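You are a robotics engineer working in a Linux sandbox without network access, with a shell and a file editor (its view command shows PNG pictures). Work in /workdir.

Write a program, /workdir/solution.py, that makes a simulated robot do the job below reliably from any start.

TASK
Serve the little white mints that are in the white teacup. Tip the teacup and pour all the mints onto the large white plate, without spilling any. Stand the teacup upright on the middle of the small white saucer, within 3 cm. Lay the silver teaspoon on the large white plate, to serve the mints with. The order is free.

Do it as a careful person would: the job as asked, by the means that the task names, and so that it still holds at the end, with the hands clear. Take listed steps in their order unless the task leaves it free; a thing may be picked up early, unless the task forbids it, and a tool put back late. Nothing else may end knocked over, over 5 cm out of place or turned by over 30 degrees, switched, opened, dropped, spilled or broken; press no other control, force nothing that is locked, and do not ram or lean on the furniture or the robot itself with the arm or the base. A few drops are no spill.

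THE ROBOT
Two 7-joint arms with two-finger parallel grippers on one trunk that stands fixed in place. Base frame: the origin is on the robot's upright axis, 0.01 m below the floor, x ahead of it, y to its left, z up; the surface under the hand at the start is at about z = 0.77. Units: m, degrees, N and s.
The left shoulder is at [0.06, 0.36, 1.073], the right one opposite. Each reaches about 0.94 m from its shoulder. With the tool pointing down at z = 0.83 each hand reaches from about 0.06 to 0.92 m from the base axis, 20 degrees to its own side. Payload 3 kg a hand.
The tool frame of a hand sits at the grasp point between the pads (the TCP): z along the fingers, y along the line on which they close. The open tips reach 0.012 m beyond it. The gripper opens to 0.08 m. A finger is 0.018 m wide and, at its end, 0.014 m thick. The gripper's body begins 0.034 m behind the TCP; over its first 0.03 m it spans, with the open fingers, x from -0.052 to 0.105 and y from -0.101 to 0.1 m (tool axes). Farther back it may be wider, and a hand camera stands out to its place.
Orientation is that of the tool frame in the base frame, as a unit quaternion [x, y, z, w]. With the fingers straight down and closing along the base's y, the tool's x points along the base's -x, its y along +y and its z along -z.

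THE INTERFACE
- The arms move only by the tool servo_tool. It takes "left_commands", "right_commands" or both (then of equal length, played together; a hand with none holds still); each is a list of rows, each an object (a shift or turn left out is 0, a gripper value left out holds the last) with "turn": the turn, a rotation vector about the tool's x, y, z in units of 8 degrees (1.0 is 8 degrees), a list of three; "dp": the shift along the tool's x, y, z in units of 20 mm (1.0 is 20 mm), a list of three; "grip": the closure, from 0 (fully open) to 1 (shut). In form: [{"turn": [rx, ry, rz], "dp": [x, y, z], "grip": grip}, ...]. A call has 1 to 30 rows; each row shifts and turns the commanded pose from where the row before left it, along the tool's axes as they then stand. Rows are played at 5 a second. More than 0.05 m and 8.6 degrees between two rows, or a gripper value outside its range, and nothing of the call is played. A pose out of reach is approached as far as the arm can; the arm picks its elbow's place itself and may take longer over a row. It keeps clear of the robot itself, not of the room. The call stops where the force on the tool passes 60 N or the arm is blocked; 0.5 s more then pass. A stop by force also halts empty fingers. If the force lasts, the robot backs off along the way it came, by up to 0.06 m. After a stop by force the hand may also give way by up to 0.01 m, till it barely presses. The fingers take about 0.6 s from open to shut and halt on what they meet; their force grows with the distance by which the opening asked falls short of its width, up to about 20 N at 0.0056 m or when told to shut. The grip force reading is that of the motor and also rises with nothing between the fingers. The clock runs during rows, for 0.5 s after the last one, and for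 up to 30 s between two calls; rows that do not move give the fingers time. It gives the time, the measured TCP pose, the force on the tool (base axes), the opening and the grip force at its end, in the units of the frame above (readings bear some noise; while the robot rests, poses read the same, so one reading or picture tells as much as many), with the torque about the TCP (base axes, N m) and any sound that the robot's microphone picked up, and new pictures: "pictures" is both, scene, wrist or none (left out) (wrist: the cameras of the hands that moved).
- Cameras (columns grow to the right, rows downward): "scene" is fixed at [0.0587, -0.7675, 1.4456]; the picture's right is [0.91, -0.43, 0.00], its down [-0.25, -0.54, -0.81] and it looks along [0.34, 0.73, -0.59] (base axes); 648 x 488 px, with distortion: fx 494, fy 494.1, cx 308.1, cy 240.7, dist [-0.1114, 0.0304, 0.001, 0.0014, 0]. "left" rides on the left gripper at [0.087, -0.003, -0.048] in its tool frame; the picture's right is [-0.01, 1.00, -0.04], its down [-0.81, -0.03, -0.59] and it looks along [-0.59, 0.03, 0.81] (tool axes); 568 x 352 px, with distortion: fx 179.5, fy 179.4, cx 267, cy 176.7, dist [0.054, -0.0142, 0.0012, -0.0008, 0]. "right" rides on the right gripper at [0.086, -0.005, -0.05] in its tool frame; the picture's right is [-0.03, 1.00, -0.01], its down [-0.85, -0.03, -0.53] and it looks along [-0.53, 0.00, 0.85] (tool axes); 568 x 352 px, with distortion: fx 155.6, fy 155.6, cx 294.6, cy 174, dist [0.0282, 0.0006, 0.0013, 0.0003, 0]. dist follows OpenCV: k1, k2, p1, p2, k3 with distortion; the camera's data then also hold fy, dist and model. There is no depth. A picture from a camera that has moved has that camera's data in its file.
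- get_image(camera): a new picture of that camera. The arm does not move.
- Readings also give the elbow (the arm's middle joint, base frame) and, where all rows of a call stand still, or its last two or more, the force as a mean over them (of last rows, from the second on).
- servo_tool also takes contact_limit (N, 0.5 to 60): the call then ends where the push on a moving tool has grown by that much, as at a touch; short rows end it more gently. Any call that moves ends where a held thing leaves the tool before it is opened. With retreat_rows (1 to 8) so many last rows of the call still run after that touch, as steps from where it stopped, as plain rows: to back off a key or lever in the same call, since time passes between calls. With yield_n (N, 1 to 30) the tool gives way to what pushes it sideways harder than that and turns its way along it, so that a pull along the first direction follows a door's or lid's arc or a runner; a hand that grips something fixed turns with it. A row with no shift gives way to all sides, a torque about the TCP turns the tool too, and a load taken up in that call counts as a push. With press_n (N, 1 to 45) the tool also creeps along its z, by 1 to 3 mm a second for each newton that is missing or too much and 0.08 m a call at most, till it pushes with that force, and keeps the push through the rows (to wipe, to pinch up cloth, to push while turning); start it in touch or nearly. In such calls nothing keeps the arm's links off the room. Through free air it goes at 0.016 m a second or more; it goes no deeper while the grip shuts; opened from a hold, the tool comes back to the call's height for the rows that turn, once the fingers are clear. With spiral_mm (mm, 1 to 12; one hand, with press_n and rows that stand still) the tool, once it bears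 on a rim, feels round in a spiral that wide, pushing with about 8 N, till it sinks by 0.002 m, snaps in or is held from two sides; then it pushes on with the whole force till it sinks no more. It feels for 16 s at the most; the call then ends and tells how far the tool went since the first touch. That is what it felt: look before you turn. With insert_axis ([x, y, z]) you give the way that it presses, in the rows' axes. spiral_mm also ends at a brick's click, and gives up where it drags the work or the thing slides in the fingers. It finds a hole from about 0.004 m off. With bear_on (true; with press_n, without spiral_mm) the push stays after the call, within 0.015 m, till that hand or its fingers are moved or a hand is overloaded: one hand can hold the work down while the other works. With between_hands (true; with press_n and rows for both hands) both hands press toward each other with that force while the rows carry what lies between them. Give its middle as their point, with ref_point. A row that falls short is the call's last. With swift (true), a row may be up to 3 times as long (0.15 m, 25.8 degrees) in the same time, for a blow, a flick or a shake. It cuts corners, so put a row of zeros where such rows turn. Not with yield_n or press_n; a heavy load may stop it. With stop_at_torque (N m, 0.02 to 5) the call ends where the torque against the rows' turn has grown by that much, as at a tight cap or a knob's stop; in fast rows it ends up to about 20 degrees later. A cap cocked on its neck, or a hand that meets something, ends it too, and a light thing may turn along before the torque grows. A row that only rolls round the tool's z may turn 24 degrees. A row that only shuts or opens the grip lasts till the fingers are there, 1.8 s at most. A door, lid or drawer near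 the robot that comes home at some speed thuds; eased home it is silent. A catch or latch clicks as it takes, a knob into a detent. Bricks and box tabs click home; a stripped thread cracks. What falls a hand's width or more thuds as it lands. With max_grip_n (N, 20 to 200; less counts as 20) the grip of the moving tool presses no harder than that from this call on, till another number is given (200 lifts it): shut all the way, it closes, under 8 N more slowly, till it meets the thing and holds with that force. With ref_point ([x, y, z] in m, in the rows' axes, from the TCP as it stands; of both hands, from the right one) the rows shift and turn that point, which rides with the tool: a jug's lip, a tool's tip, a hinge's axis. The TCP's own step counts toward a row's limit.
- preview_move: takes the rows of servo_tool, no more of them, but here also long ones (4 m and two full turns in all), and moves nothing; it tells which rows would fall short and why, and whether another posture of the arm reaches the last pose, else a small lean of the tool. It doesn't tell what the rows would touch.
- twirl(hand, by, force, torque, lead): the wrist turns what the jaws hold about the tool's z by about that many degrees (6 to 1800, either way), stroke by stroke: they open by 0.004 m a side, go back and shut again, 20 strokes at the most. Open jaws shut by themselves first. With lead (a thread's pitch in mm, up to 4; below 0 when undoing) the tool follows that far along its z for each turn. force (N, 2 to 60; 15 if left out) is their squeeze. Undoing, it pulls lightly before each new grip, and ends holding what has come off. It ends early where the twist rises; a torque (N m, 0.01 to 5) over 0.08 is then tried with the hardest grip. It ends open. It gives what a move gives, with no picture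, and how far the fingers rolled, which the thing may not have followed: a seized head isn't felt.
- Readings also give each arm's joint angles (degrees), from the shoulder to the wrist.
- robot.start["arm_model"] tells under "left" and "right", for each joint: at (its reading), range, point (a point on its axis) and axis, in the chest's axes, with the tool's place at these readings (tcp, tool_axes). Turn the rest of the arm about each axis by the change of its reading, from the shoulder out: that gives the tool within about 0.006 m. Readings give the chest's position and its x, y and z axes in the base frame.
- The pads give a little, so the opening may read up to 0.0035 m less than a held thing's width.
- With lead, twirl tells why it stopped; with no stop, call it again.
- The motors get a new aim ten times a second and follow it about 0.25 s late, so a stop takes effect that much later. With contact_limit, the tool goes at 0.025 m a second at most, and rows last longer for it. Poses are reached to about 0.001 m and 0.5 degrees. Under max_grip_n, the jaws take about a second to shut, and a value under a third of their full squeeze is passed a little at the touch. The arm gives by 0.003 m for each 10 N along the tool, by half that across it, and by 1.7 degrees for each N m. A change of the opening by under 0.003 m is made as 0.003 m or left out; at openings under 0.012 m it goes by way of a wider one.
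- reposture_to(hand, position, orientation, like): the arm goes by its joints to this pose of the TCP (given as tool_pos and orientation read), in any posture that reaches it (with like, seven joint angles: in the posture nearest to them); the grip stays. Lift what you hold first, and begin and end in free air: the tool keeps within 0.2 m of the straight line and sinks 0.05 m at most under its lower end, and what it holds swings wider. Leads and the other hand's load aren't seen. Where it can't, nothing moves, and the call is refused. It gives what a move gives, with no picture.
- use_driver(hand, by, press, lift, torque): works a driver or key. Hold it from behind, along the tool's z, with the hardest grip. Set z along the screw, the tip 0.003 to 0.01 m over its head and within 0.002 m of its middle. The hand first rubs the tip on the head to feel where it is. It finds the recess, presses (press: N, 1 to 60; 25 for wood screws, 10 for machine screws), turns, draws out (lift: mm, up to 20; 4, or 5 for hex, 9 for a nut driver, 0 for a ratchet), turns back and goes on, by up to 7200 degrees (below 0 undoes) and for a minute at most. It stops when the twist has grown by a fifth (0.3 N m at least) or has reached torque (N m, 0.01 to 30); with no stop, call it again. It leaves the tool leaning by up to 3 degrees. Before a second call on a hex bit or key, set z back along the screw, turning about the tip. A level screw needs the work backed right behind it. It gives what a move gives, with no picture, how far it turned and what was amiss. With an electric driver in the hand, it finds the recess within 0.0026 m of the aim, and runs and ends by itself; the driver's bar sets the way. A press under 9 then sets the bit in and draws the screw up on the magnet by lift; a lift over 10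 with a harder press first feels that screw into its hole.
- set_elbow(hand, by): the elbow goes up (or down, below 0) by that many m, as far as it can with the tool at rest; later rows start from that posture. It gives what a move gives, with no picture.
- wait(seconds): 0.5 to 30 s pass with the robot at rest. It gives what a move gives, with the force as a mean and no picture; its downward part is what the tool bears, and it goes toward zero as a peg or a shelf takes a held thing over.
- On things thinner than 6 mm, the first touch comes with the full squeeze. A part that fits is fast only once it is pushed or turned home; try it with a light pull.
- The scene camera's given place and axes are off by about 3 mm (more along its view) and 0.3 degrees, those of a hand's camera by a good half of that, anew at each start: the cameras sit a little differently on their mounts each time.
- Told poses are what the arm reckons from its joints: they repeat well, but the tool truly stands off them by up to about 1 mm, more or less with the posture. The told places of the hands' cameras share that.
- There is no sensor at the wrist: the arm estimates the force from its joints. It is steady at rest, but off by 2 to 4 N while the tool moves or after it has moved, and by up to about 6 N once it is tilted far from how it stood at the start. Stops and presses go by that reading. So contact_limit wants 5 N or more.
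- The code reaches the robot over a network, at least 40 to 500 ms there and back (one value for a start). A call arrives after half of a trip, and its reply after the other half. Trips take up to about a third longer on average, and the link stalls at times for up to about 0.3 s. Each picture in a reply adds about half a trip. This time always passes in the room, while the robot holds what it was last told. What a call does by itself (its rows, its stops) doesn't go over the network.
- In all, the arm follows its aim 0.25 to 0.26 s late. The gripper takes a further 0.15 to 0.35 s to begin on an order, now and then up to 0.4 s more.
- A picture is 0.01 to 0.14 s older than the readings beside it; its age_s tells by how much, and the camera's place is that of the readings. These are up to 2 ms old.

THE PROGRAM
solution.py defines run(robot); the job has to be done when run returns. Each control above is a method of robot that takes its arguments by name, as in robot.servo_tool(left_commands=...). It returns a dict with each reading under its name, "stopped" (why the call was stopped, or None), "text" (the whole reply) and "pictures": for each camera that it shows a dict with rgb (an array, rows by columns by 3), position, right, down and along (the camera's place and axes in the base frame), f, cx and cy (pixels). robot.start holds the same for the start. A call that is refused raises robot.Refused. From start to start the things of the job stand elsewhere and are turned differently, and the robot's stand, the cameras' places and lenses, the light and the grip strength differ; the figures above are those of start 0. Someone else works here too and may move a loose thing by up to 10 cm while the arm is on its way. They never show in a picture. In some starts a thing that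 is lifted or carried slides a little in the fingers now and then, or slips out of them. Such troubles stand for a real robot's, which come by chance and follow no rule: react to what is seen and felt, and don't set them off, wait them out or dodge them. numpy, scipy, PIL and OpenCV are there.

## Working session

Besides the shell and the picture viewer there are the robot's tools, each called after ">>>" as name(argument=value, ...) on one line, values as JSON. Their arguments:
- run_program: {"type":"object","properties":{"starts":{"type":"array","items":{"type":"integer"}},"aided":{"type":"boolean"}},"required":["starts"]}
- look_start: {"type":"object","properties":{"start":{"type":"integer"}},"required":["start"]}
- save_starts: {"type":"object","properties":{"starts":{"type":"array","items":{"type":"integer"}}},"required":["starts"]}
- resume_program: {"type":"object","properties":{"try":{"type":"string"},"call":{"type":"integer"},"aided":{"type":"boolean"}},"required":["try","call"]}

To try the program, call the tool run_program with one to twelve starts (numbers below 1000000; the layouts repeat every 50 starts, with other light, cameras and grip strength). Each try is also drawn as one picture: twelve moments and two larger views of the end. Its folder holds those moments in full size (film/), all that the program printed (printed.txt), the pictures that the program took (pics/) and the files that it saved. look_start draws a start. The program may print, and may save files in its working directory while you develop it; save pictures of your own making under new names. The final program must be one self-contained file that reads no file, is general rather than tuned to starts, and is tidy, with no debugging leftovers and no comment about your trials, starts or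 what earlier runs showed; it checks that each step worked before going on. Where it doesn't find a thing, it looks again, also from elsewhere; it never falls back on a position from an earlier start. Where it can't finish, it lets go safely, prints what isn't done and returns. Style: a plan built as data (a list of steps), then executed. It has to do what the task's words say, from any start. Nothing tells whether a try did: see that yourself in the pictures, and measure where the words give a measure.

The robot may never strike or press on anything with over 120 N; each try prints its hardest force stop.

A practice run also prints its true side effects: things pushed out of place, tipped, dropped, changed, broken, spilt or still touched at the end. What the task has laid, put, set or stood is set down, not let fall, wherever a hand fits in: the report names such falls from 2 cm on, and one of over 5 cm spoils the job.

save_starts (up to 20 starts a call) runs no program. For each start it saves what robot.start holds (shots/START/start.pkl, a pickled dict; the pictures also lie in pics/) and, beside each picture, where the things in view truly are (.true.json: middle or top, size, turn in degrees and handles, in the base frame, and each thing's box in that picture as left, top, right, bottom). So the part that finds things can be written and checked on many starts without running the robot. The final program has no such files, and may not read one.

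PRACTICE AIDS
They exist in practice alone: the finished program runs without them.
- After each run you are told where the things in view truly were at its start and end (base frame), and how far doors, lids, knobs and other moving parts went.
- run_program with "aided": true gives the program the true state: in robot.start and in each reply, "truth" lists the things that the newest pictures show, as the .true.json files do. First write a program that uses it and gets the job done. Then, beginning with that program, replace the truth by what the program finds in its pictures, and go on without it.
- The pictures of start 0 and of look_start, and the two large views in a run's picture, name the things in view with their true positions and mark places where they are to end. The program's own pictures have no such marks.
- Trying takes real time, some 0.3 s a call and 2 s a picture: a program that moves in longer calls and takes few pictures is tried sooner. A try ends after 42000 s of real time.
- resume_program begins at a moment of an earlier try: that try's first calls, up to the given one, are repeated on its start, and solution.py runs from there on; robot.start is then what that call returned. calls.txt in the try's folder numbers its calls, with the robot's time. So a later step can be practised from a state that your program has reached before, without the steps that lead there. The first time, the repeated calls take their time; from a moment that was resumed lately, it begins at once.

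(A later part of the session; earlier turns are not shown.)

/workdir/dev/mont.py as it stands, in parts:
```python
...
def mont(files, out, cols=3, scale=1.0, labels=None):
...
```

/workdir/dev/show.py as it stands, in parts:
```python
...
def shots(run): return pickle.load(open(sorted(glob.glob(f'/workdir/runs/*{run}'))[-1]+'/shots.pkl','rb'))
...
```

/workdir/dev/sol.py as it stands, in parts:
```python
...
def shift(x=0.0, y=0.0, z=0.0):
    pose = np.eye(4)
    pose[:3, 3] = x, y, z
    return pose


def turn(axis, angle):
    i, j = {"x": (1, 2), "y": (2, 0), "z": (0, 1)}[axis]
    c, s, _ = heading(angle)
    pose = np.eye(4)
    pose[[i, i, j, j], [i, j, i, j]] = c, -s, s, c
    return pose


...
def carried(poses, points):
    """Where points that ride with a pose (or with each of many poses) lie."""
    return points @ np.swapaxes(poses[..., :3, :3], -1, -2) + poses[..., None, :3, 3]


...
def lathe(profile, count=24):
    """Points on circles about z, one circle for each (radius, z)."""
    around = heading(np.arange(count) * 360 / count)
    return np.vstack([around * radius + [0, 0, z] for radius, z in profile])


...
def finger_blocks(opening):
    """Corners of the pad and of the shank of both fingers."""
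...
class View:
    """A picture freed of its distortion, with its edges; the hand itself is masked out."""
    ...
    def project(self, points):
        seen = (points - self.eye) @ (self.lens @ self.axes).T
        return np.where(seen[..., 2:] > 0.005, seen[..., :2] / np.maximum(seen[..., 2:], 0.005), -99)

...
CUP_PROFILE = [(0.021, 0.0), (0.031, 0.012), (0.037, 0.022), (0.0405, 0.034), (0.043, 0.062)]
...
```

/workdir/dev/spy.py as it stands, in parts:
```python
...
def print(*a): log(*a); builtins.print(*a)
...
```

```bash
cd /workdir && cat src/p7_choices.py src/p8_job.py; cat dev/spy.py dev/tail_a.py dev/show.py dev/ed.py
```

```text
# ---------------------------------------------------------------- ways to grip, pour and set down

# A choice of tool pose(s), with how good it is: below 0 it can't be done.
Choice = namedtuple("Choice", "score pose")
# A way to hold a thing; `seat` is the thing's pose in the tool frame once the fingers are shut.
Grasp = namedtuple("Grasp", "score hand kind pose opening seat")

HOVER = 0.045
CUP_OPENING, CUP_LEAN = 0.03, 40
TILTS = np.arange(0, 131, 5)
PLATE_PROFILE = ([0.055, 0.092, 0.11, 0.14], [PLATE_FLOOR, DISH_RIM, DISH_RIM, 0])


def best_of(options):
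    return max(options, key=lambda option: option.score)


def rated(comfort, cost):
    """Ranks what is possible by comfort and cost, ahead of all that is not."""
    return np.where(comfort > 0, comfort * np.exp(-np.asarray(cost)), comfort)


def load_of(grasp):
    return carried(grasp.seat, SHAPES[grasp.kind])


def choose_setdown(room, arm, grasp, places, costs=0.0, onto=None):
    """The best of these poses for the held thing, as a pose of the tool."""
    poses = np.array(places) @ inv(grasp.seat)
    comfort = room.comfort(arm, raised(poses, 0, HOVER, 2 * HOVER), CUP_OPENING, load_of(grasp),
                           (grasp.kind, onto))
    return best_of(map(Choice, rated(comfort.min(1), costs), poses))


def choose_stand(room, arm, grasp):
    middle = room.places["saucer"] @ shift(z=PLATE_FLOOR)
    return choose_setdown(room, arm, grasp, [middle @ turn("z", yaw) for yaw in range(0, 360, 10)], onto="saucer")


def choose_aside(room, arm, grasp):
    """A free spot for the held thing between the things of the job, in reach of both hands."""
    corners = np.array([place[:3, 3] for place in room.places.values()])
    shares = np.array([s for s in itertools.product(range(7), repeat=len(corners)) if sum(s) == 6]) / 6
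    spots = np.c_[shares @ corners[:, :2], np.full(len(shares), room.table)]
    free = room.clearance(spots[:, None] + [0, 0, 0.01], (grasp.kind,))
    farthest = np.maximum(gap(spots, arm.shoulder), gap(spots, arm.other_shoulder))
    costs = 15 * np.maximum(0.15 - free, 0) + 8 * np.maximum(farthest - 0.65, 0)
    options = [(shift(*spots[i]) @ turn("z", yaw), costs[i]) for i in np.argsort(costs)[:40] for yaw in range(0, 360, 20)]
    return choose_setdown(room, arm, grasp, *zip(*options))


def tipping(arm, grasp, outward, lead):
    """Tool poses that tip the cup toward +x with its lip close over a plate at the origin. The heap
    forms a little `outward` of the middle, which leaves room for the spoon. The upright cup stands
    off by `lead` the same way, and comes in before the mints begin to slide."""
    cup = grasp.seat @ turn("z", bearing(-grasp.seat[0]))
    poses = []
    for tilt in TILTS:
        lip = outward * (0.02 + np.interp(tilt, (40, 85), (lead, 0))) - [0.016, 0, 0]
        pose = shift(*lip) @ turn("y", tilt) @ shift(-CUP_RADIUS, 0, -CUP_HEIGHT) @ inv(cup)
        rises = []
        for points, margin in ((load_of(grasp), np.interp(tilt, (40, 80), (0.024, 0.012))), (arm.body, 0.008)):
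            points = carried(pose, points)
            rises.append((np.interp(gap(points, (0, 0)), *PLATE_PROFILE) + margin - points[:, 2]).max())
        poses.append(shift(z=max(rises)) @ pose)
    return np.array(poses)


def choose_pour(room, arm, grasp):
    """The best way to tip the cup over the plate, as a pose of the tool for each of TILTS."""
    choices = []
    for lead, outward in itertools.product((0, 0.05, 0.1), heading(np.arange(0, 360, 45))):
        poses = tipping(arm, grasp, outward, lead)
        cost = 2 * lead + 12 * (poses[-1, 2, 3] - 0.075)
        poses = np.array([room.places["plate"] @ turn("z", yaw) @ poses for yaw in range(0, 360, 10)])
        comfort = room.comfort(arm, poses[:, ::2], load=load_of(grasp), ignore=("cup", "plate"))
        choices += map(Choice, rated(comfort.min(1), cost + 1 - comfort.mean(1)), poses)
    return best_of(choices)


def cup_grasps(room, arm, lean):
    """The best pinch of the cup's wall to either side of the lip. To pour, the hand leans back,
    so that it is still above the plate when the cup is tipped past level."""
    cup = room.places["cup"]
    for side in (1, -1):
        pinch = (shift(-0.002, side * (CUP_RADIUS - 0.0022), CUP_HEIGHT - 0.009)
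                 @ turn("x", -5 * side) @ turn("y", -lean) @ DOWN)
        lips = np.array([lip for lip in range(-180, 180, 5) if abs(wrap(lip + 90 * side)) >= 45])
        poses = np.array([cup @ turn("z", lip) @ pinch for lip in lips])
        comfort = room.comfort(arm, raised(poses, 0, HOVER, 2 * HOVER), CUP_OPENING, ignore=("cup",))
        handle_below = np.interp(abs(lips), (20, 55, 90), (1, 0.1, 0))
        score, pose = best_of(map(Choice, rated(comfort.min(1), handle_below), poses))
        yield Grasp(score, arm.name, "cup", pose, CUP_OPENING, inv(pose) @ cup)


def choose_lay(room, arm, grasp, mints):
    """The best place for the spoon on the plate, with the fingers and the spoon beside the mints."""
    places = np.array([turn("z", around) @ shift(along, aside) for around in range(0, 360, 15)
                       for aside in (-0.04, -0.028, -0.015, 0.015, 0.028, 0.04) for along in (-0.01, 0, 0.01)])
    spoon = carried(places, SHAPES["spoon"])
    fingers = carried(places @ inv(grasp.seat), box((-0.01, 0.01), (-0.022, 0.022), (0.01, 0.01), 0.011))
    costs = 20 * np.maximum(gap(spoon, (0, 0)).max(1) - 0.075, 0)
    for points, weight in ((spoon, 0.7), (fingers, 2.0)):
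        nearest = gap(points[:, :, None], mints).min(2, initial=1)
        costs += weight * np.clip(1 - nearest / 0.015, 0, 1).mean(1)
    return choose_setdown(room, arm, grasp, room.places["plate"] @ shift(z=PLATE_FLOOR + 0.002) @ places,
                          costs, "plate")


def spoon_grasps(room, arm):
    """The best grasp of the spoon's stem for each lean of the hand. Where neighbours are close,
    the hand comes askew or off to one side, and the closing fingers bring the spoon in line."""
    outline = np.vstack([SPOON_SIDES[0], SPOON_BOWL[0]])
    for facing, lean in itertools.product((0, 180), (0, -14, 14, -28)):
        options = {opening: [] for opening in (0.034, 0.048, 0.064, 0.08)}
        for x, skew, aside in itertools.product((0.006, -0.004, -0.014, -0.026, -0.038, -0.05),
                                                range(-60, 61, 12), (0, -0.012, 0.012, -0.024, 0.024)):
            attitude = turn("z", facing) @ turn("y", -lean) @ DOWN
            pinch = shift(x, 0, 0.008) @ attitude @ shift(z=-0.007)
            start = shift(x) @ turn("z", skew) @ shift(-x, aside) @ pinch
            seen = carried(inv(start), outline)
            between = abs(seen[:, 0]) < 0.015
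            needed = 2 * (abs(seen[between, 1]).max() + 0.007)
            if needed <= FULL_OPENING and outline[between, 0].max() < 0.026:
                cost = 7 * abs(x) + (skew / 80)**2 + abs(lean) * (0.006 + abs(x) / 4) + 10 * abs(aside)
                options[min(o for o in options if o >= needed)].append((cost, room.places["spoon"] @ start, pinch))
        grasps = []
        for opening, group in options.items():
            costs, poses, pinches = map(np.array, zip(*group))
            comfort = room.comfort(arm, raised(poses, 0, HOVER), opening, ignore=("spoon",)).min(1)
            grasps += [Grasp(score, arm.name, "spoon", pose, opening, inv(pinch))
                       for score, pose, pinch in zip(rated(comfort, costs), poses, pinches)]
        yield best_of(grasps)


# ---------------------------------------------------------------- the job

SURVEY = {
    "left": [(0.42, 0.36), (0.42, 0.18), (0.40, 0.0), (0.54, 0.05), (0.60, 0.18), (0.62, 0.36),
             (0.84, 0.32), (0.86, 0.17), (0.80, 0.02)],
    "right": [(0.42, -0.13), (0.40, -0.31), (0.38, -0.49), (0.58, -0.47), (0.62, -0.30), (0.58, -0.13),
              (0.82, -0.12), (0.84, -0.28), (0.80, -0.44)],
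}
SURVEY_HEIGHTS = (1.12, 1.08, 1.17)
PARKED = {"left": shift(0.36, 0.62, 1.12) @ turn("z", 40) @ DOWN,
          "right": shift(0.36, -0.62, 1.12) @ turn("z", -40) @ DOWN}


class Job:
    """The actions and checks of the plan, and what the robot knows between them."""

    def __init__(self, robot):
        self.rig = Rig(robot)
        self.arms = self.rig.arms
        self.survey_heights = itertools.cycle(SURVEY_HEIGHTS)
        self.room = None
        self.held = None
        self.poured = False
        self.mints = lathe([(0.01, 0), (0.025, 0)])

    # -------- moving about

    def go(self, hand, goal):
        """Takes a hand to a pose on a clear way, after the other one has made room."""
        for other in set(HANDS) - {hand}:
            self.park(other)
        self.travel(hand, goal)

    def travel(self, hand, goal):
        start = self.rig.pose(hand)
        if self.held and self.held.hand == hand:
            way = self.room.path(self.arms[hand], start, goal, load=load_of(self.held), ignore=(self.held.kind,))
            self.rig.move(hand, *way, step=0.018, swing=5)
        else:
            self.rig.move(hand, *self.room.path(self.arms[hand], start, goal, opening=self.rig.opening(hand)))

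    def park(self, hand):
        if not self.rig.is_at(hand, PARKED[hand]):
            self.travel(hand, PARKED[hand])

    def clear_hands(self):
        for hand in sorted(HANDS, key=lambda hand: -self.rig.pose(hand)[2, 3]):
            self.park(hand)

    # -------- looking

    def survey(self):
        """Looks over the whole table with both hands' cameras."""
        views, height = [], next(self.survey_heights)
        for eyes in zip(*SURVEY.values()):
            aims = {hand: self.arms[hand].looking_from((*eye, height)) for hand, eye in zip(SURVEY, eyes)}
            self.rig.play({hand: self.rig.rows(hand, self.arms[hand].route([self.rig.pose(hand), aim, aim]))
                           for hand, aim in aims.items()})
            views += map(self.rig.view, HANDS)
        scan = Scan(views, TABLE, table_height(views))
        places = {kind: find(kind, scan) for kind in BULK}
        for kind, place in places.items():
            if place is None:
                raise Trouble(f"the {kind} is not to be seen")
        table = np.median([places[kind][2, 3] for kind in (*DISHES, "cup")])
        places = {kind: at_height(place, table) for kind, place in places.items()}
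        self.room = Room(table, places, obstacle_heights(scan, scan.round_things(), places))

    def close_views(self, hand, place, bearings, radius, height=0.27):
        arm, views = self.arms[hand], []
        self.rig.grip(hand, FULL_OPENING)
        for around in bearings:
            eye = np.r_[place[:2], self.room.table + height] + radius * heading(arm.bearing_to(place) + around)
            self.go(hand, arm.looking_from(eye))
            views.append(self.rig.view(hand))
        return views

    def locate(self, kind):
        """Looks closely at where a thing was; if it is not near there, looks over the table again."""
        place = self.room.places[kind][:3, 3]
        hand = min(HANDS, key=lambda hand: gap(place, self.arms[hand].shoulder))
        views = self.close_views(hand, place, (135, -135, -45, 45), 0.07)
        pose = find(kind, Scan(views, Grid.around(place, 0.2), place[2], doubt=0.5))
        if pose is None:
            self.clear_hands()
            self.survey()
        else:
            self.room.places[kind] = at_height(pose, place[2])

    def confirm(self, kind, hand):
        self.rig.view(hand)

    # -------- taking and setting down

    def take(self, grasp):
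        if grasp.score <= 0:
            raise Trouble(f"no hand can get at the {grasp.kind}")
        hand = grasp.hand
        self.rig.grip(hand, grasp.opening)
        self.go(hand, shift(z=HOVER) @ grasp.pose)
        self.confirm(grasp.kind, hand)
        if grasp.kind == "spoon":
            self.rig.move(hand, shift(z=0.015) @ grasp.pose, step=0.005, contact_limit=8)
            self.rig.touch_down(hand, grasp.pose, 0.011)
            self.rig.lift(hand, 0.002)
        else:
            self.rig.move(hand, grasp.pose, step=0.005, contact_limit=8)
        self.confirm(grasp.kind, hand)
        self.rig.grip(hand, 0)
        self.held = grasp
        self.rig.lift(hand, HOVER)
        self.check_hold()

    def check_hold(self):
        if self.rig.opening(self.held.hand) < 0.0007:
            raise Trouble(f"the {self.held.kind} is not in the hand")

    def set_down(self, choice, onto=None):
        if choice.score <= 0:
            raise Trouble(f"there is no room to set the {self.held.kind} down")
        hand = self.held.hand
        self.go(hand, shift(z=HOVER) @ choice.pose)
        self.confirm(onto, hand)
        self.rig.move(hand, shift(z=0.02) @ choice.pose, step=0.005, contact_limit=8)
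        self.rig.touch_down(hand, choice.pose, 0.014)
        self.confirm(onto, hand)
        self.room.places[self.held.kind] = choice.pose @ self.held.seat
        self.held = None
        self.rig.grip(hand, 0.024)
        self.rig.lift(hand, HOVER)

    def choose(self, how, *more):
        return how(self.room, self.arms[self.held.hand], self.held, *more)

    def weighed(self, grasps, how, *more):
        """The grasps, each scored together with what has to follow from it."""
        for grasp in grasps:
            then = how(self.room, self.arms[grasp.hand], grasp, *more).score if grasp.score > 0 else 1
            yield grasp._replace(score=grasp.score * max(then, 0))

    # -------- the cup

    def take_cup_to_pour(self):
        self.locate("cup")
        grasps = [grasp for arm in self.arms.values() for grasp in cup_grasps(self.room, arm, CUP_LEAN)]
        self.take(best_of(self.weighed(self.weighed(grasps, choose_stand), choose_pour)))

    def pour(self):
        hand, poses = self.held.hand, self.choose(choose_pour).pose
        self.go(hand, poses[0])
        self.confirm("plate", hand)
        self.rig.follow(hand, poses[TILTS <= 45])
        self.confirm("plate", hand)
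        self.rig.follow(hand, poses[(TILTS > 45) & (TILTS <= 85)])
        self.confirm("plate", hand)
        self.rig.move(hand, *poses[TILTS > 85], swing=0.7)
        self.rig.play({hand: [{}] * 10})
        self.confirm("plate", hand)
        self.rig.follow(hand, [shift(z=0.01) @ poses[-1], *shift(z=0.02) @ poses[::-1], poses[0]])

    def stand_cup(self):
        self.set_down(self.choose(choose_stand), "saucer")

    # -------- the spoon

    def take_spoon(self):
        for _ in range(2):
            self.locate("spoon")
            grasps = [grasp for arm in self.arms.values() for grasp in spoon_grasps(self.room, arm)]
            direct = best_of(self.weighed(grasps, choose_lay, self.mints))
            if direct.score > 0.25 * best_of(grasps).score:
                return self.take(direct)
            self.take(best_of(grasps))
            self.set_down(self.choose(choose_aside))

    def lay_spoon(self):
        self.set_down(self.choose(choose_lay, self.mints), "plate")


import pickle, time, traceback
np.set_printoptions(suppress=True,linewidth=200,precision=3)
import builtins
LOG=open('log.txt','w') if __name__!='solution' else None
def log(*a): builtins.print(*a,file=LOG,flush=True)
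def print(*a): log(*a); builtins.print(*a)
class Spy:
    """Logs calls, truth changes and pictures."""
    def __init__(s,robot):
        s.r=robot; s.start=robot.start; s.Refused=robot.Refused; s.T={}; s.shots=[]; s.last=robot.start; s.tag=''; s.note(robot.start)
    def note(s,rep):
        for t in rep.get('truth') or []:
            if 'centre' in t and 'foot_top_z' in t:
                n=t['name']; o=s.T.get(n)
                if o and n not in('mug','lid') and (s.job.held and s.job.held.kind in n or gap(o['centre'],t['centre'])>.003 or abs(o.get('tilt',0)-t.get('tilt',0))>2):
                    held=s.job.held and s.job.held.kind in n
                    if not held: log('   MOVED',n,o['centre'],'->',t['centre'],t['yaw'],t.get('tilt'))
                    else:
                        P=s.job.rig.pose(s.job.held.hand)@s.job.held.seat
                        log('   held',n,'off',((inv(P)@[*t['centre'],1])[:3]*1000-([13,0,31] if 'cup' in n else [0,0,7])).round(),'tilt',t.get('tilt'),'planned',round(np.degrees(np.arccos(min(1,P[2,2])))))
                s.T[n]=t
    def servo_tool(s,**k):
        r=s.last=s.r.servo_tool(**k); hs=[h for h in HANDS if h+'_commands' in k]
        if len(hs)==1:
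            h=hs[0]; log(' %6.1f'%r['clock'],h[0],len(k[h+'_commands']),np.array(r[h+'_tool_pos']),'F',r[h+'_wrist_force'],'op',r[h+'_opening'],'q',np.round(r[h+'_joint angles']).astype(int),('STOP '+r['stopped'][:110]) if r['stopped'] else '',r.get('sound') or '')
        return r
    def get_image(s,camera):
        r=s.r.get_image(camera=camera); s.note(r); p=dict(r['pictures'][camera]); j=s.job
        import inspect
        tag='/'.join(f.function for f in inspect.stack()[2:6][::-1] if f.function[0]!='<')
        p.update(hand=camera,tool=j.rig.pose(camera),opening=j.rig.opening(camera),truth=dict(s.T),tag=tag,held=j.held and tuple(j.held),places=j.room and dict(j.room.places),table=j.room and j.room.table); s.shots.append(p)
        return r
    def __getattr__(s,n): return getattr(s.r,n)
def run(robot):
    spy=Spy(robot); job=spy.job=Job(spy)
    try:
        for f in (job.survey,job.take_cup_to_pour,job.pour,job.stand_cup,'saucer','plate',job.take_spoon,job.lay_spoon,'plate',job.clear_hands):
            log('==',getattr(f,'__name__',f))
            if isinstance(f,str):
                p=job.room.places[f][:3,3]; job.close_views(min(HANDS,key=lambda h:gap(p,job.arms[h].shoulder)),p,(135,-135,-45,45),.05,.22)
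            else: f()
    except Exception: log(traceback.format_exc()); print(traceback.format_exc()[-150:]); log(spy.last['text'])
    pickle.dump(spy.shots,open('shots.pkl','wb'))
import pickle,sys,glob
from mont import *
def shots(run): return pickle.load(open(sorted(glob.glob(f'/workdir/runs/*{run}'))[-1]+'/shots.pkl','rb'))
if __name__=='__main__':
    S=[s for r in sys.argv[1].split(',') for s in shots(r) if any(k in s['tag'] for k in sys.argv[2].split(','))]
    if len(sys.argv)>4: S=eval('S['+sys.argv[4]+']')
    mont([s['rgb'][...,::-1] for s in S],'/workdir/tmp/a.jpg',3 if len(S)<10 else 4,float(sys.argv[3]) if len(sys.argv)>3 else 1,[s['tag'][-30:] for s in S])
def sub(f,a,b,cnt=1):
    f='/workdir/src/'+[x for x in sorted(__import__('os').listdir('/workdir/src')) if x.startswith(f)][0]
    s=open(f).read(); assert a in s,(f,a); open(f,'w').write(s.replace(a,b,cnt))
def between(f,a,b,new):
    f='/workdir/src/'+[x for x in sorted(__import__('os').listdir('/workdir/src')) if x.startswith(f)][0]
    s=open(f).read(); i=s.index(a); j=s.index(b,i) if b else len(s); open(f,'w').write(s[:i]+new+s[j:])
```

```bash
cd /workdir && ls runs | tail -30 && cat dev/t5.py dev/data.py dev/truthmap.py dev/mont.py dev/tail_d.py && cd dev && python - <<'E'
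from show import *
S=shots('009_start107')
print([(i,s['tag'][-32:]) for i,s in enumerate(S)][17:])
E
python show.py 009_start107 confirm 0.8
```

```text
007_start18
007_start19
008_start50
008_start52
008_start53
008_start56
008_start58
008_start59
008_start61
008_start62
008_start63
008_start64
008_start68
008_start69
009_start100
009_start107
010_start100
011_start100
011_start101
011_start102
011_start103
011_start106
011_start109
011_start111
011_start114
012_start111
013_start111
014_start107
015_start105
016_start105
from sol import *; from data import *; from truthmap import *
import sys,time,types
np.set_printoptions(suppress=True,linewidth=200,legacy='1.25',precision=2)
def setup(n):
    D=get(n); T=D['T']; z0=D['z0']
    rig=Rig(types.SimpleNamespace(start=pickle.load(open(f'../shots/{n%50}/start.pkl','rb'))))
    places={'plate':shift(*T['side plate']['centre'][:2],z0),'saucer':shift(*T['saucer']['centre'][:2],z0),'cup':shift(*D['cupxy'],z0)@turn('z',T['teacup']['yaw']),'spoon':shift(*T['teaspoon']['centre'][:2],z0)@turn('z',T['teaspoon']['yaw'])}
    H=tmap(D['things'],z0,TABLE.places[...,0],TABLE.places[...,1],('teaspoon','teacup','saucer','side plate'))
    return rig,Room(z0,places,H)
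if __name__=='__main__':
  for n in ([int(a) for a in sys.argv[1:]] or range(20)):
    rig,room=setup(n); t0=time.time(); arm=rig.arms['right']
    G=list(cup_grasps(room,arm,True)); g=best_of(G); p=choose_pour(room,arm,g); s=choose_stand(room,arm,g); t1=time.time()
    out=[n,np.array([a.score for a in G]),'pour %.2f stand %.2f'%(p.score,s.score)]
    for a,b in((shift(z=.04)@g.pose,p.pose[0]),(shift(z=.02)@p.pose[0],shift(z=HOVER)@s.pose)):
        try:
            st=room.path(arm,a,b,load=load_of(g),ignore=('cup',)); out.append('rise %.2f det %.2f c%.2f'%(st[2][2,3]-a[2,3],gap(st[2][:3,3],(a+b)[:3,3]/2),room.comfort(arm,arm.route([a,*st]),load=load_of(g),ignore=('cup',)).min()))
        except Trouble as e: out.append('NOWAY')
    t2=time.time()
    room.places['cup']=s.pose@g.seat
    mints=lathe([(.01,0),(.02,0),(.03,0)])+[.02,0,0]
    for h in HANDS:
        arm=rig.arms[h]; G=[g for g in spoon_grasps(room,arm) if g.score>0]
        out+=[h[0],' '.join('%.1f/%.1f'%(g.score,max(-.1,choose_lay(room,arm,g,mints).score)) for g in sorted(G,key=lambda g:-g.score)[:3])]
    print(*out,'t',round(t1-t0),round(t2-t1),round(time.time()-t2),flush=True)
import pickle, numpy as np
def get(n):
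    D=pickle.load(open(f'/workdir/data/{n}.pkl','rb')); T={}
    for k in('survey','cup','spoon'):
        for p in D[k]:
            for t in p['truth']:
                if 'centre' in t and 'foot_top_z' in t: T[(t['name'],tuple(t['centre']))]=t
    D['things']=list(T.values()); D['T']={t['name']:t for t in T.values()}
    D['z0']=D['T']['teacup']['foot_top_z'][0]
    a=np.radians(D['T']['teacup']['yaw']); D['cupxy']=np.array(D['T']['teacup']['centre'][:2])-.013*np.array([np.cos(a),np.sin(a)])
    return D
NEW=[50,52,53,56,58,59,61,62,63,64,68,69]
def views(D,*keys):
    import sol
    out=[]
    for k in keys:
        for p in D[k]:
            t=p['tool']
            if isinstance(t,tuple): T=np.eye(4); T[:3,:3]=t[1]; T[:3,3]=t[0]; t=T
            out.append(sol.View(p,t,p['opening']))
    return out
import numpy as np
from scipy import ndimage as ndi
def tmap(things,z0,X,Y,skip=('teaspoon',)):
    H=np.zeros(X.shape)
    for t in things:
        n=t['name']
        if n in skip: continue
        a=np.radians(t['yaw']); u=(X-t['centre'][0])*np.cos(a)+(Y-t['centre'][1])*np.sin(a); v=-(X-t['centre'][0])*np.sin(a)+(Y-t['centre'][1])*np.cos(a)
        L,W,_=t['size']; top=t['foot_top_z'][1]-z0; h=np.zeros(X.shape)
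        if n in('mug','teacup','milk jug','kettle','water jug'):
            r=W/2; off=(L-W)/2 if n in('mug','teacup') else (L-W)/3
            h[(abs(v)<.006)&(u<L/2)&(u>-L/2)]=top*.86; h[np.hypot(u+off,v)<r]=top
        elif n=='teapot':
            h[(abs(v)<.008)&(abs(u)<L/2)]=top; h[np.hypot(u,v)<W/2]=top*.85
        elif n=='sugar bowl lid':
            r=np.hypot(u,v); h[r<.039]=(.08-.012*(r/.039)**2)[r<.039]; h[r<.009]=top
        elif n=='sugar bowl':
            r=np.hypot(u,v); h[r<.0445]=.045; h[r<.039]=top
        elif n=='wooden tray':
            h[(abs(u)<L/2)&(abs(v)<W/2)]=.04; h[(abs(u)<L/2)&(abs(u)>L/2-.012)&(abs(v)<W/2-.03)]=top
        elif 'book' in n or n in('tea tin','spray bottle') or (n=='lid' and L<.1): h[(abs(u)<L/2)&(abs(v)<W/2)]=top
        else: h[np.hypot(u,v)<L/2]=top
        H=np.maximum(H,h)
    return H
import sys, cv2, numpy as np
def mont(files, out, cols=3, scale=1.0, labels=None):
    ims=[]
    for i,f in enumerate(files):
        im=cv2.imread(f) if isinstance(f,str) else f.copy()
        if scale!=1: im=cv2.resize(im,None,fx=scale,fy=scale,interpolation=cv2.INTER_AREA if scale<1 else cv2.INTER_CUBIC)
        if labels: cv2.putText(im,str(labels[i]),(5,20),0,0.6,(0,255,255),2)
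        ims.append(im)
    h=max(i.shape[0] for i in ims); w=max(i.shape[1] for i in ims)
    rows=(len(ims)+cols-1)//cols
    M=np.zeros((rows*h,cols*w,3),np.uint8)
    for i,im in enumerate(ims): M[(i//cols)*h:(i//cols)*h+im.shape[0],(i%cols)*w:(i%cols)*w+im.shape[1]]=im
    cv2.imwrite(out,M)
def run(robot):
    job=Job(robot); rig=job.rig; h='left'; arm=rig.arms[h]; f=open('log.txt','w')
    def truth():
        t=[t for t in rig.readings['truth'] if t['name']=='teaspoon']; return t[0]
    job.survey(); job.take(best_of(spoon_grasps(job.room,arm))); job.set_down(job.choose(choose_aside)); spot=job.room.places['spoon'][:3,3]
    rig.view(h); z0=truth()['foot_top_z'][0]; ok=lambda P:job.room.comfort(arm,P,.08,ignore=('spoon',))
    def attempt(x,skew,aside,lean,roll,mode):
        t=truth(); S=shift(*t['centre'][:2],z0)@turn('z',t['yaw']); opts=[]
        for facing in(0,180):
            pinch=shift(x,0,.008)@turn('z',facing)@turn('x',roll)@turn('y',-lean)@DOWN@shift(z=-.007); P=S@shift(x)@turn('z',skew)@shift(-x,aside)@pinch; opts.append((ok(P)-angle_between(P,rig.pose(h))/900,P,pinch))
        _,P,pinch=max(opts,key=lambda o:o[0]); job.room.places.pop('spoon',0)
        rig.grip(h,.024 if roll else .08); job.go(h,shift(z=.04)@P); rig.move(h,shift(z=.012)@P)
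        try: rig.touch_down(h,P,.011)
        except Trouble as e: print('down',e,file=f)
        dz=rig.pose(h)[2,3]-P[2,3]
        if mode=='slow': rig.play({h:[{'grip':1-w/.08} for w in np.arange(rig.opening(h)-.004,.002,-.0033)]})
        rig.grip(h,0); o=rig.opening(h)
        try: rig.lift(h,.02)
        except Trouble as e: pass
        e=truth(); Q=rig.pose(h)@inv(pinch)
        print(x,skew,aside,lean,roll,mode,'t0',t['tilt'],'dz %.1f'%(dz*1000),'| op',o,rig.opening(h),'tilt',e['tilt'],'yaw',round(wrap(e['yaw']-t['yaw']-skew)),'off',((inv(Q)@[*e['centre'],1])[:3]*1000).round(),file=f,flush=True)
        home=max((shift(*spot[:2],z0)@turn('z',a)@pinch for a in range(0,360,10)),key=lambda P:ok(P)-abs(arm.posture(P)[0][6]+45)/300)
        try:
            if rig.opening(h)>.0005:
                w='move'; rig.move(h,shift(z=.02)@home,shift(z=.012)@home); w='lay'; rig.touch_down(h,home,.012)
        except Trouble as e: print('   ',w,str(e)[:60],rig.opening(h),file=f)
        rig.grip(h,.05); rig.lift(h,.04,.02)
    for mode in ('fast','slow'):
        for a in [(.046,0,0,0,0),(.046,0,.015,0,0),(.046,20,0,0,0),(.046,40,0,14,0),(.046,60,0,0,0),(.046,-30,.01,-28,0),(.05,0,0,-14,0),(.04,-45,0,0,0),(.005,0,0,0,14),(.005,12,0,-14,-14),(-.01,0,0,0,14),(-.02,0,.024,0,0),(-.04,0,.024,0,0),(-.055,0,.024,0,0),(-.02,12,.012,0,0),(-.04,12,.012,-14,0),(.005,24,.012,0,0),(.005,36,0,14,0)]:
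            attempt(*a,mode)

_play=Rig.play
def play(self,rows,**k):
    why=_play(self,rows,**k)
    if why and 'as much as was asked' not in why: print(self.readings['clock'],why[:200],[list(r[0]) for r in rows.values()],self.readings['left_tool_pos'],self.readings['left_wrist_force'],self.readings['left_opening'])
    return why
Rig.play=play
[(17, '_run_code/run/survey'), (18, 'e_cup_to_pour/locate/close_views'), (19, 'e_cup_to_pour/locate/close_views'), (20, 'e_cup_to_pour/locate/close_views'), (21, 'e_cup_to_pour/locate/close_views'), (22, 'un/take_cup_to_pour/take/confirm'), (23, 'un/take_cup_to_pour/take/confirm'), (24, 'run/pour/confirm'), (25, 'run/pour/confirm'), (26, 'run/pour/confirm'), (27, 'run/pour/confirm'), (28, 'run/stand_cup/set_down/confirm'), (29, 'run/stand_cup/set_down/confirm'), (30, '_run_code/run/close_views'), (31, '_run_code/run/close_views'), (32, '_run_code/run/close_views'), (33, '_run_code/run/close_views'), (34, '_run_code/run/close_views'), (35, '_run_code/run/close_views'), (36, '_run_code/run/close_views'), (37, '_run_code/run/close_views'), (38, 'un/take_spoon/locate/close_views'), (39, 'un/take_spoon/locate/close_views'), (40, 'un/take_spoon/locate/close_views'), (41, 'un/take_spoon/locate/close_views'), (42, 'run/take_spoon/take/confirm'), (43, 'run/take_spoon/take/confirm'), (44, 'run/lay_spoon/set_down/confirm'), (45, 'run/lay_spoon/set_down/confirm'), (46, '_run_code/run/close_views'), (47, '_run_code/run/close_views'), (48, '_run_code/run/close_views'), (49, '_run_code/run/close_views')]
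```

View /workdir/tmp/a.jpg

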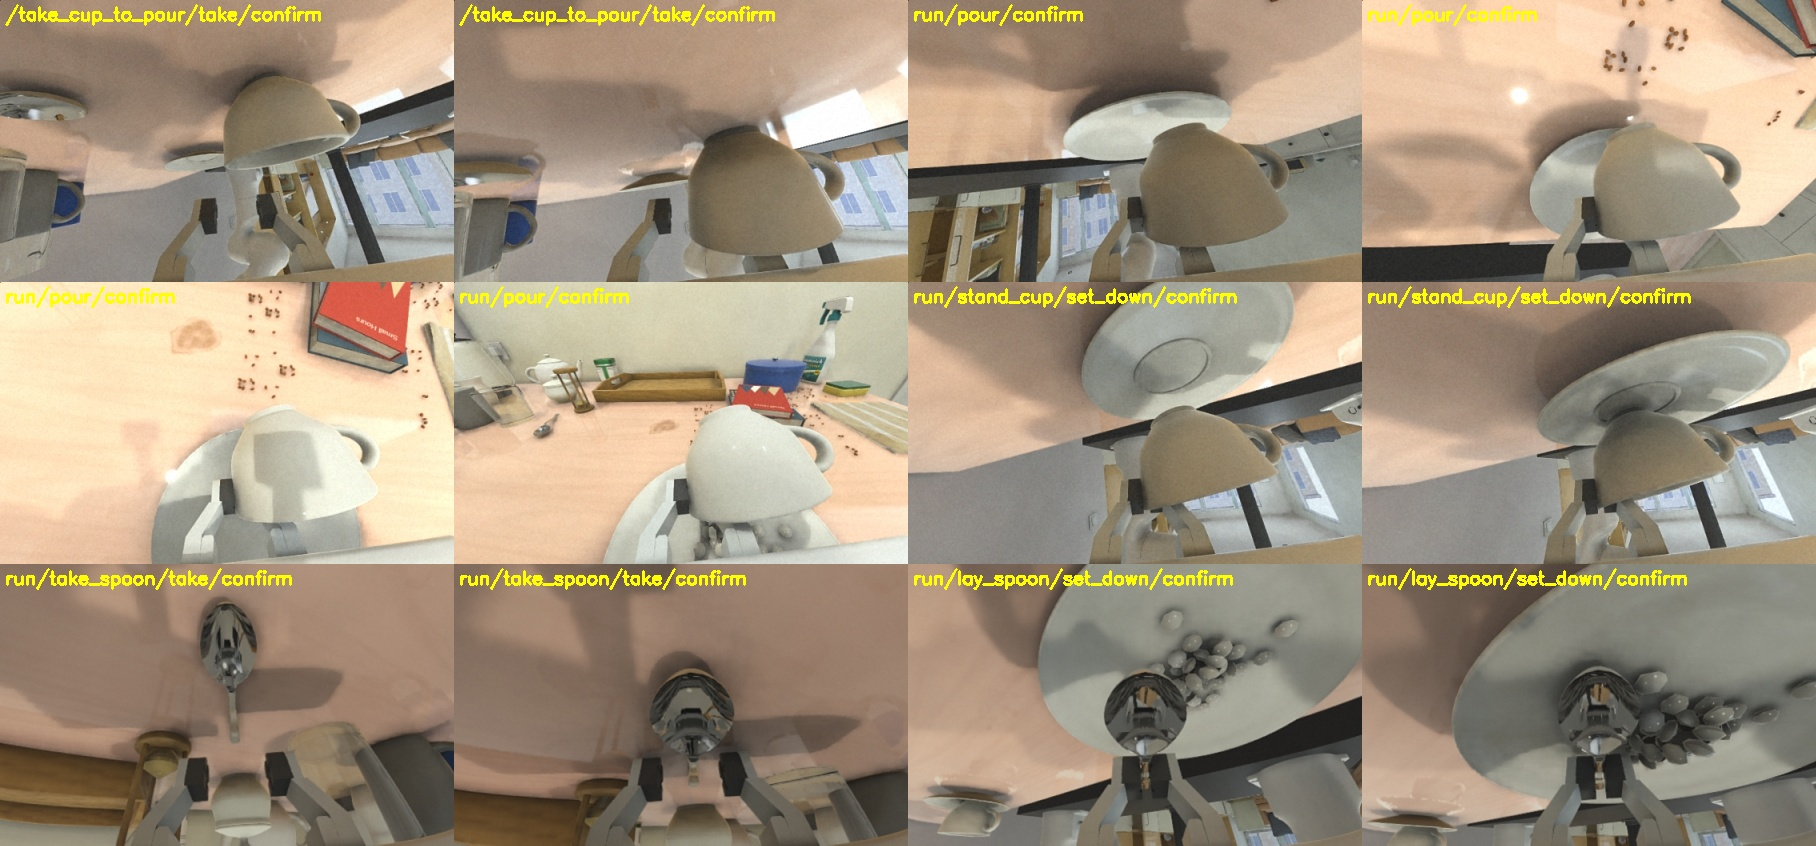

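```bash
cd /workdir/dev && cat > t6.py <<'E'
from sol import *; from show import *
np.set_printoptions(suppress=True,linewidth=200,precision=3)
NAME={'cup':'teacup','plate':'side plate','saucer':'saucer','spoon':'teaspoon'}
def true_pose(s,kind):
    t=s['truth'][NAME[kind]]; P=shift(*t['centre'][:2],t['foot_top_z'][0])@turn('z',t['yaw'])
    return P@shift(-.013) if kind=='cup' else P
if __name__=='__main__':
    ims=[]
    for r in ['009_start107','011_start101','011_start106','011_start111']:
        S=[s for s in shots(r) if 'confirm' in s['tag']]
        for s in S[:3]:
            v=View(s,s['tool'],s['opening']); P=true_pose(s,'cup') if not s['held'] else s['tool']@s['held'][5]
            px=v.project(carried(P,lathe(CUP_PROFILE,48)))
            im=v.rgb[...,::-1].copy(); cv2.polylines(im,[cv2.convexHull(px.astype(np.int32))],True,(0,0,255),1)
            c=px.mean(0).astype(int); x=max(c[0]-220,0); ims.append(im[100:500,x:x+440])
            if not s['held']: print(r,(s['places']['cup'][:3,3]-P[:3,3])*1000,s['truth']['teacup']['size'])
    mont(ims,'../tmp/a.jpg',4,1)
E
python t6.py
```

```text
009_start107 [-2.88  -1.093 -1.019] [0.112, 0.086, 0.062]
009_start107 [-2.88  -1.093 -1.019] [0.112, 0.086, 0.062]
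011_start101 [-1.167  0.463 -0.943] [0.112, 0.086, 0.062]
011_start101 [-1.167  0.463 -0.943] [0.112, 0.086, 0.062]
011_start106 [-0.888 -1.32  -2.018] [0.112, 0.086, 0.062]
011_start106 [-0.888 -1.32  -2.018] [0.112, 0.086, 0.062]
011_start111 [-1.512 -0.342  1.041] [0.112, 0.086, 0.062]
011_start111 [-1.512 -0.342  1.041] [0.112, 0.086, 0.062]
```

View /workdir/tmp/a.jpg

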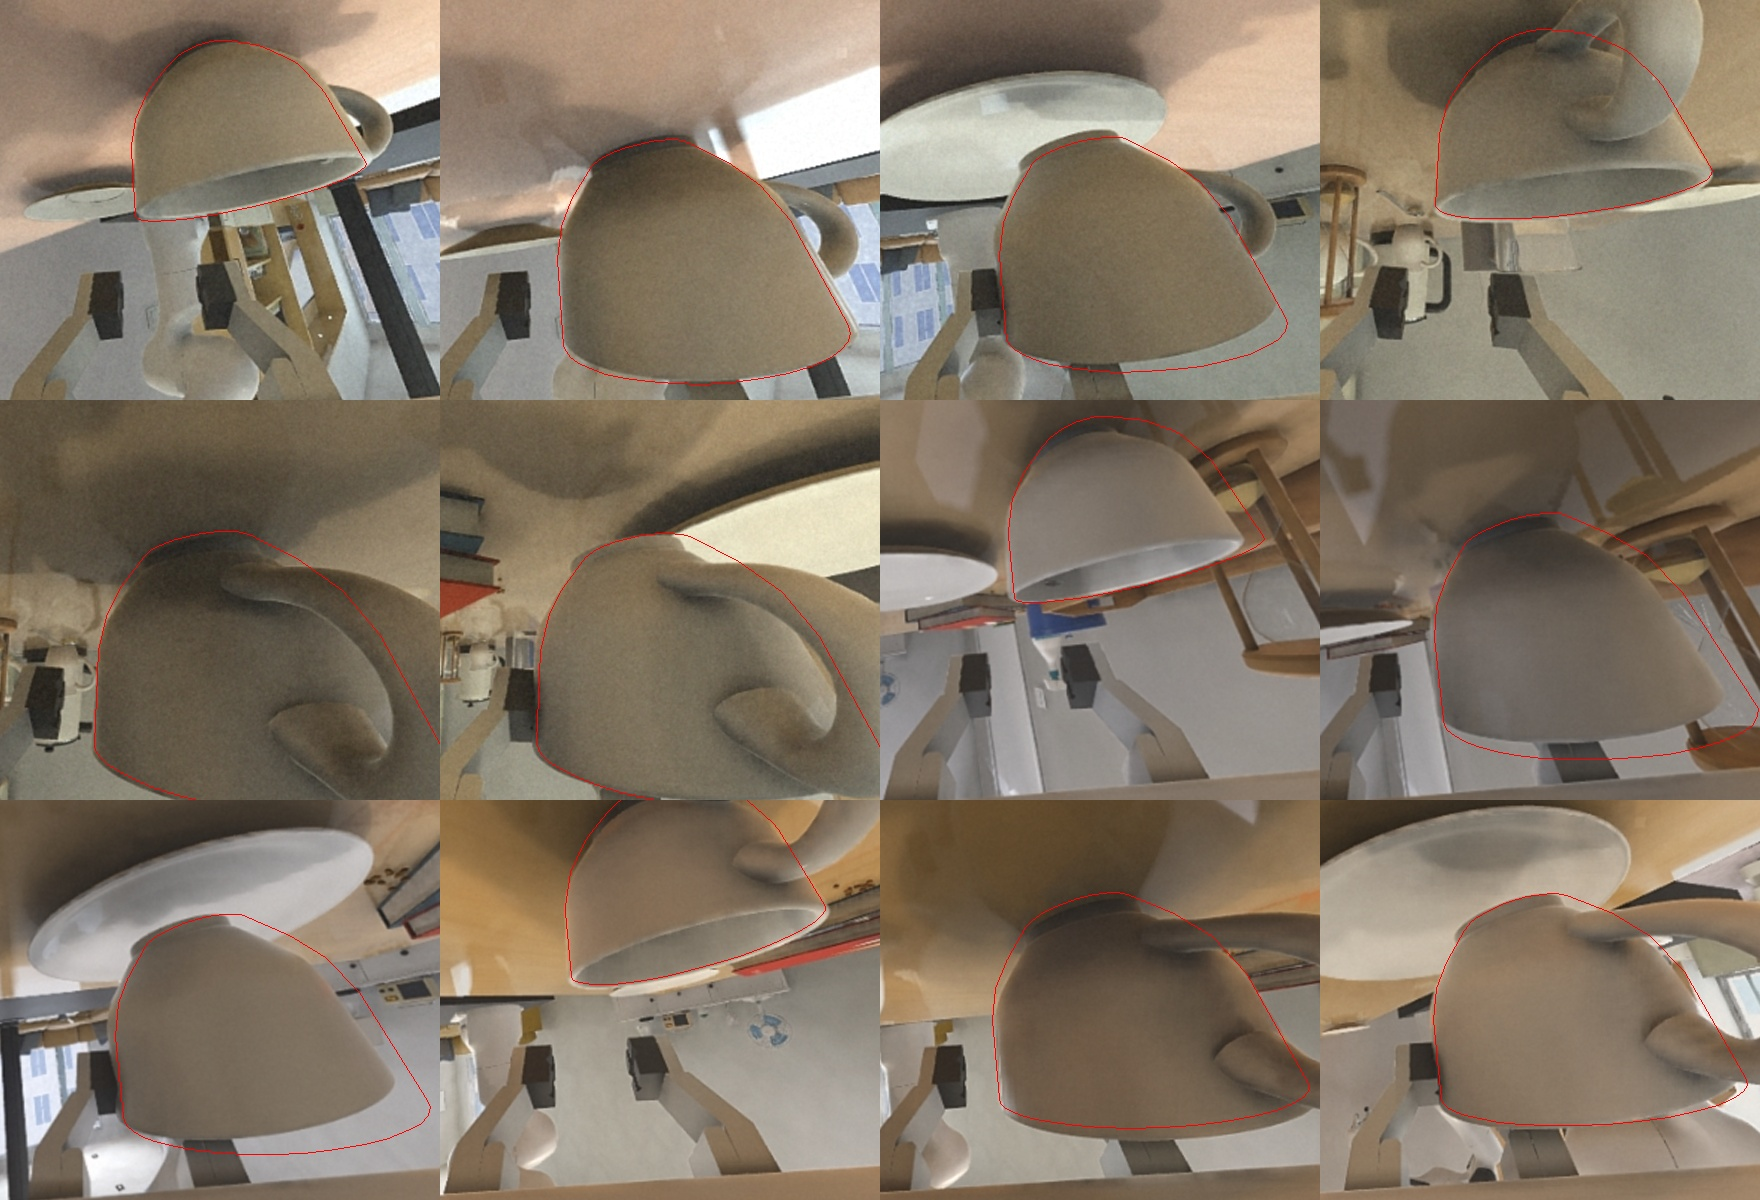

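```bash
cd /workdir/dev && ls ../runs/011_start106 && grep -n "MOVED\|held\|==" ../runs/011_start106/log.txt | head -40; python - <<'E'
from t6 import *
for r in ['009_start107','011_start101','011_start106','011_start111']:
    S=shots(r); s=[s for s in S if 'confirm' in s['tag']][0]
    print(r,s['f'],s['cx'],s['cy'],s['dist'],s['age_s'],(inv(s['tool'])@[*s['position'],1])[:3], [k for k in s if k not in('rgb',)][:14])
E
```

```text
calls.txt
film
film.png
log.txt
pics
printed.txt
shots.pkl
solution.py
1:== survey
2:== take_cup_to_pour
19:   held teacup off [ 1. -2. -1.] tilt 3 planned 0
20:== pour
22:   held teacup off [ 0. -2. -1.] tilt 3 planned 0
24:   held teacup off [-0. -2. -1.] tilt 3 planned 0
26:   held teacup off [ 1. -2. -1.] tilt 3 planned 0
27:   held teacup off [-0. -2. -1.] tilt 3 planned 0
29:   held teacup off [ 0. -2. -1.] tilt 35 planned 35
31:   held teacup off [ 0. -2. -1.] tilt 45 planned 45
32:   held teacup off [-1. -2. -1.] tilt 45 planned 45
34:   held teacup off [ 1. -2. -1.] tilt 85 planned 85
35:   held teacup off [ 1. -2. -1.] tilt 85 planned 85
37:   held teacup off [-0. -2. -2.] tilt 90 planned 90
39:   held teacup off [ 1. -3. -1.] tilt 95 planned 95
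41:   held teacup off [-0. -2. -1.] tilt 101 planned 101
43:   held teacup off [ 0. -2. -1.] tilt 105 planned 106
45:   held teacup off [ 0. -2. -2.] tilt 110 planned 111
47:   held teacup off [ 1. -3. -2.] tilt 115 planned 116
49:   held teacup off [ 1. -2. -1.] tilt 120 planned 120
51:   held teacup off [ 1. -2. -1.] tilt 126 planned 126
53:   held teacup off [ 0. -3. -1.] tilt 129 planned 130
55:   held teacup off [ 0. -3. -1.] tilt 129 planned 130
57:   held teacup off [ 0. -3. -2.] tilt 100 planned 100
59:   held teacup off [-0. -3. -2.] tilt 60 planned 60
61:   held teacup off [-0. -2. -1.] tilt 20 planned 20
63:   held teacup off [ 0. -3. -1.] tilt 3 planned 0
64:== stand_cup
66:   held teacup off [-0. -2. -1.] tilt 3 planned 0
68:   held teacup off [-0. -3. -1.] tilt 3 planned 0
70:   held teacup off [-0. -2. -1.] tilt 3 planned 0
71:   held teacup off [ 1. -3. -2.] tilt 3 planned 0
73:   held teacup off [ 0. -2. -1.] tilt 3 planned 0
75:   held teacup off [ 0. -2. -1.] tilt 3 planned 0
78:== saucer
82:   MOVED teacup [0.388, 0.115, 0.801] -> [0.388, 0.117, 0.8] 139.0 0
86:== plate
93:== take_spoon
108:   held teaspoon off [-4. -0.  1.] tilt 17 planned 0
109:== lay_spoon
009_start107 169.9 292.3 182.3 [-0.001 -0.003 -0.001 -0.001  0.   ] 0.046 [ 0.091 -0.003 -0.051] ['position', 'right', 'down', 'along', 'f', 'cx', 'cy', 'fy', 'dist', 'model', 'age_s', 'hand', 'tool', 'opening']
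011_start101 173.1 295.5 175.3 [ 0.033 -0.009  0.     0.     0.   ] 0.028 [ 0.084 -0.001 -0.05 ] ['position', 'right', 'down', 'along', 'f', 'cx', 'cy', 'fy', 'dist', 'model', 'age_s', 'hand', 'tool', 'opening']
011_start106 169.9 274.9 172.1 [ 0.005 -0.004  0.001  0.001  0.   ] 0.026 [ 0.089 -0.004 -0.051] ['position', 'right', 'down', 'along', 'f', 'cx', 'cy', 'fy', 'dist', 'model', 'age_s', 'hand', 'tool', 'opening']
011_start111 170.5 267.0 182.5 [ 0.029 -0.008  0.     0.002  0.   ] 0.127 [ 0.085 -0.004 -0.052] ['position', 'right', 'down', 'along', 'f', 'cx', 'cy', 'fy', 'dist', 'model', 'age_s', 'hand', 'tool', 'opening']
```

```bash
cd /workdir/dev && python - <<'E'
from t6 import *
ims=[]
for r in ['009_start107','011_start100','011_start101','011_start103','011_start106','011_start109','011_start111','011_start114']:
    S=shots(r); s=[s for s in S if 'confirm' in s['tag']][0]
    print(r,s['f'],s['fy'],s['model'],np.array(s['dist'])*1000,s['rgb'].shape, (s['tool'][:3,:3].T@s['along']))
    v=View(s,s['tool'],s['opening']); P=true_pose(s,'cup')
    px=v.project(carried(P,lathe(CUP_PROFILE,48)))
    im=v.rgb[...,::-1].copy(); cv2.polylines(im,[cv2.convexHull(px.astype(np.int32))],True,(0,0,255),1)
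    for b in finger_blocks(s['opening']): cv2.polylines(im,[cv2.convexHull(v.project(carried(s['tool'],b)).astype(np.int32))],True,(0,255,0),1)
    c=px.mean(0).astype(int); x=max(c[0]-220,0); ims.append(im[60:500,x:x+440])
mont(ims,'../tmp/a.jpg',4,1)
E
```

```text
009_start107 169.9 169.9 radial [-0.9 -2.7 -0.9 -0.8  0. ] (352, 568, 3) [-0.54   0.038  0.841]
011_start100 205.5 205.4 radial [ 21.3 -14.9  -0.8  -1.6   0. ] (352, 568, 3) [-0.607  0.056  0.792]
011_start101 173.1 173.0 radial [33.1 -8.9  0.2  0.1  0. ] (352, 568, 3) [-0.491 -0.063  0.869]
011_start103 183.5 183.1 radial [-24.4  16.5   0.1   0.5   0. ] (352, 568, 3) [-0.508 -0.057  0.859]
011_start106 169.9 169.7 radial [ 5.5 -3.8  0.7  1.   0. ] (352, 568, 3) [-0.534 -0.015  0.845]
011_start109 175.3 175.6 radial [-18.6  16.2  -1.1   1.3   0. ] (352, 568, 3) [-0.591  0.065  0.804]
011_start111 170.5 170.2 radial [29.3 -8.2  0.4  1.5  0. ] (352, 568, 3) [-0.598 -0.031  0.801]
011_start114 243.5 243.7 radial [  6.  -19.9   1.9  -1.1   0. ] (352, 568, 3) [-0.512  0.042  0.858]
```

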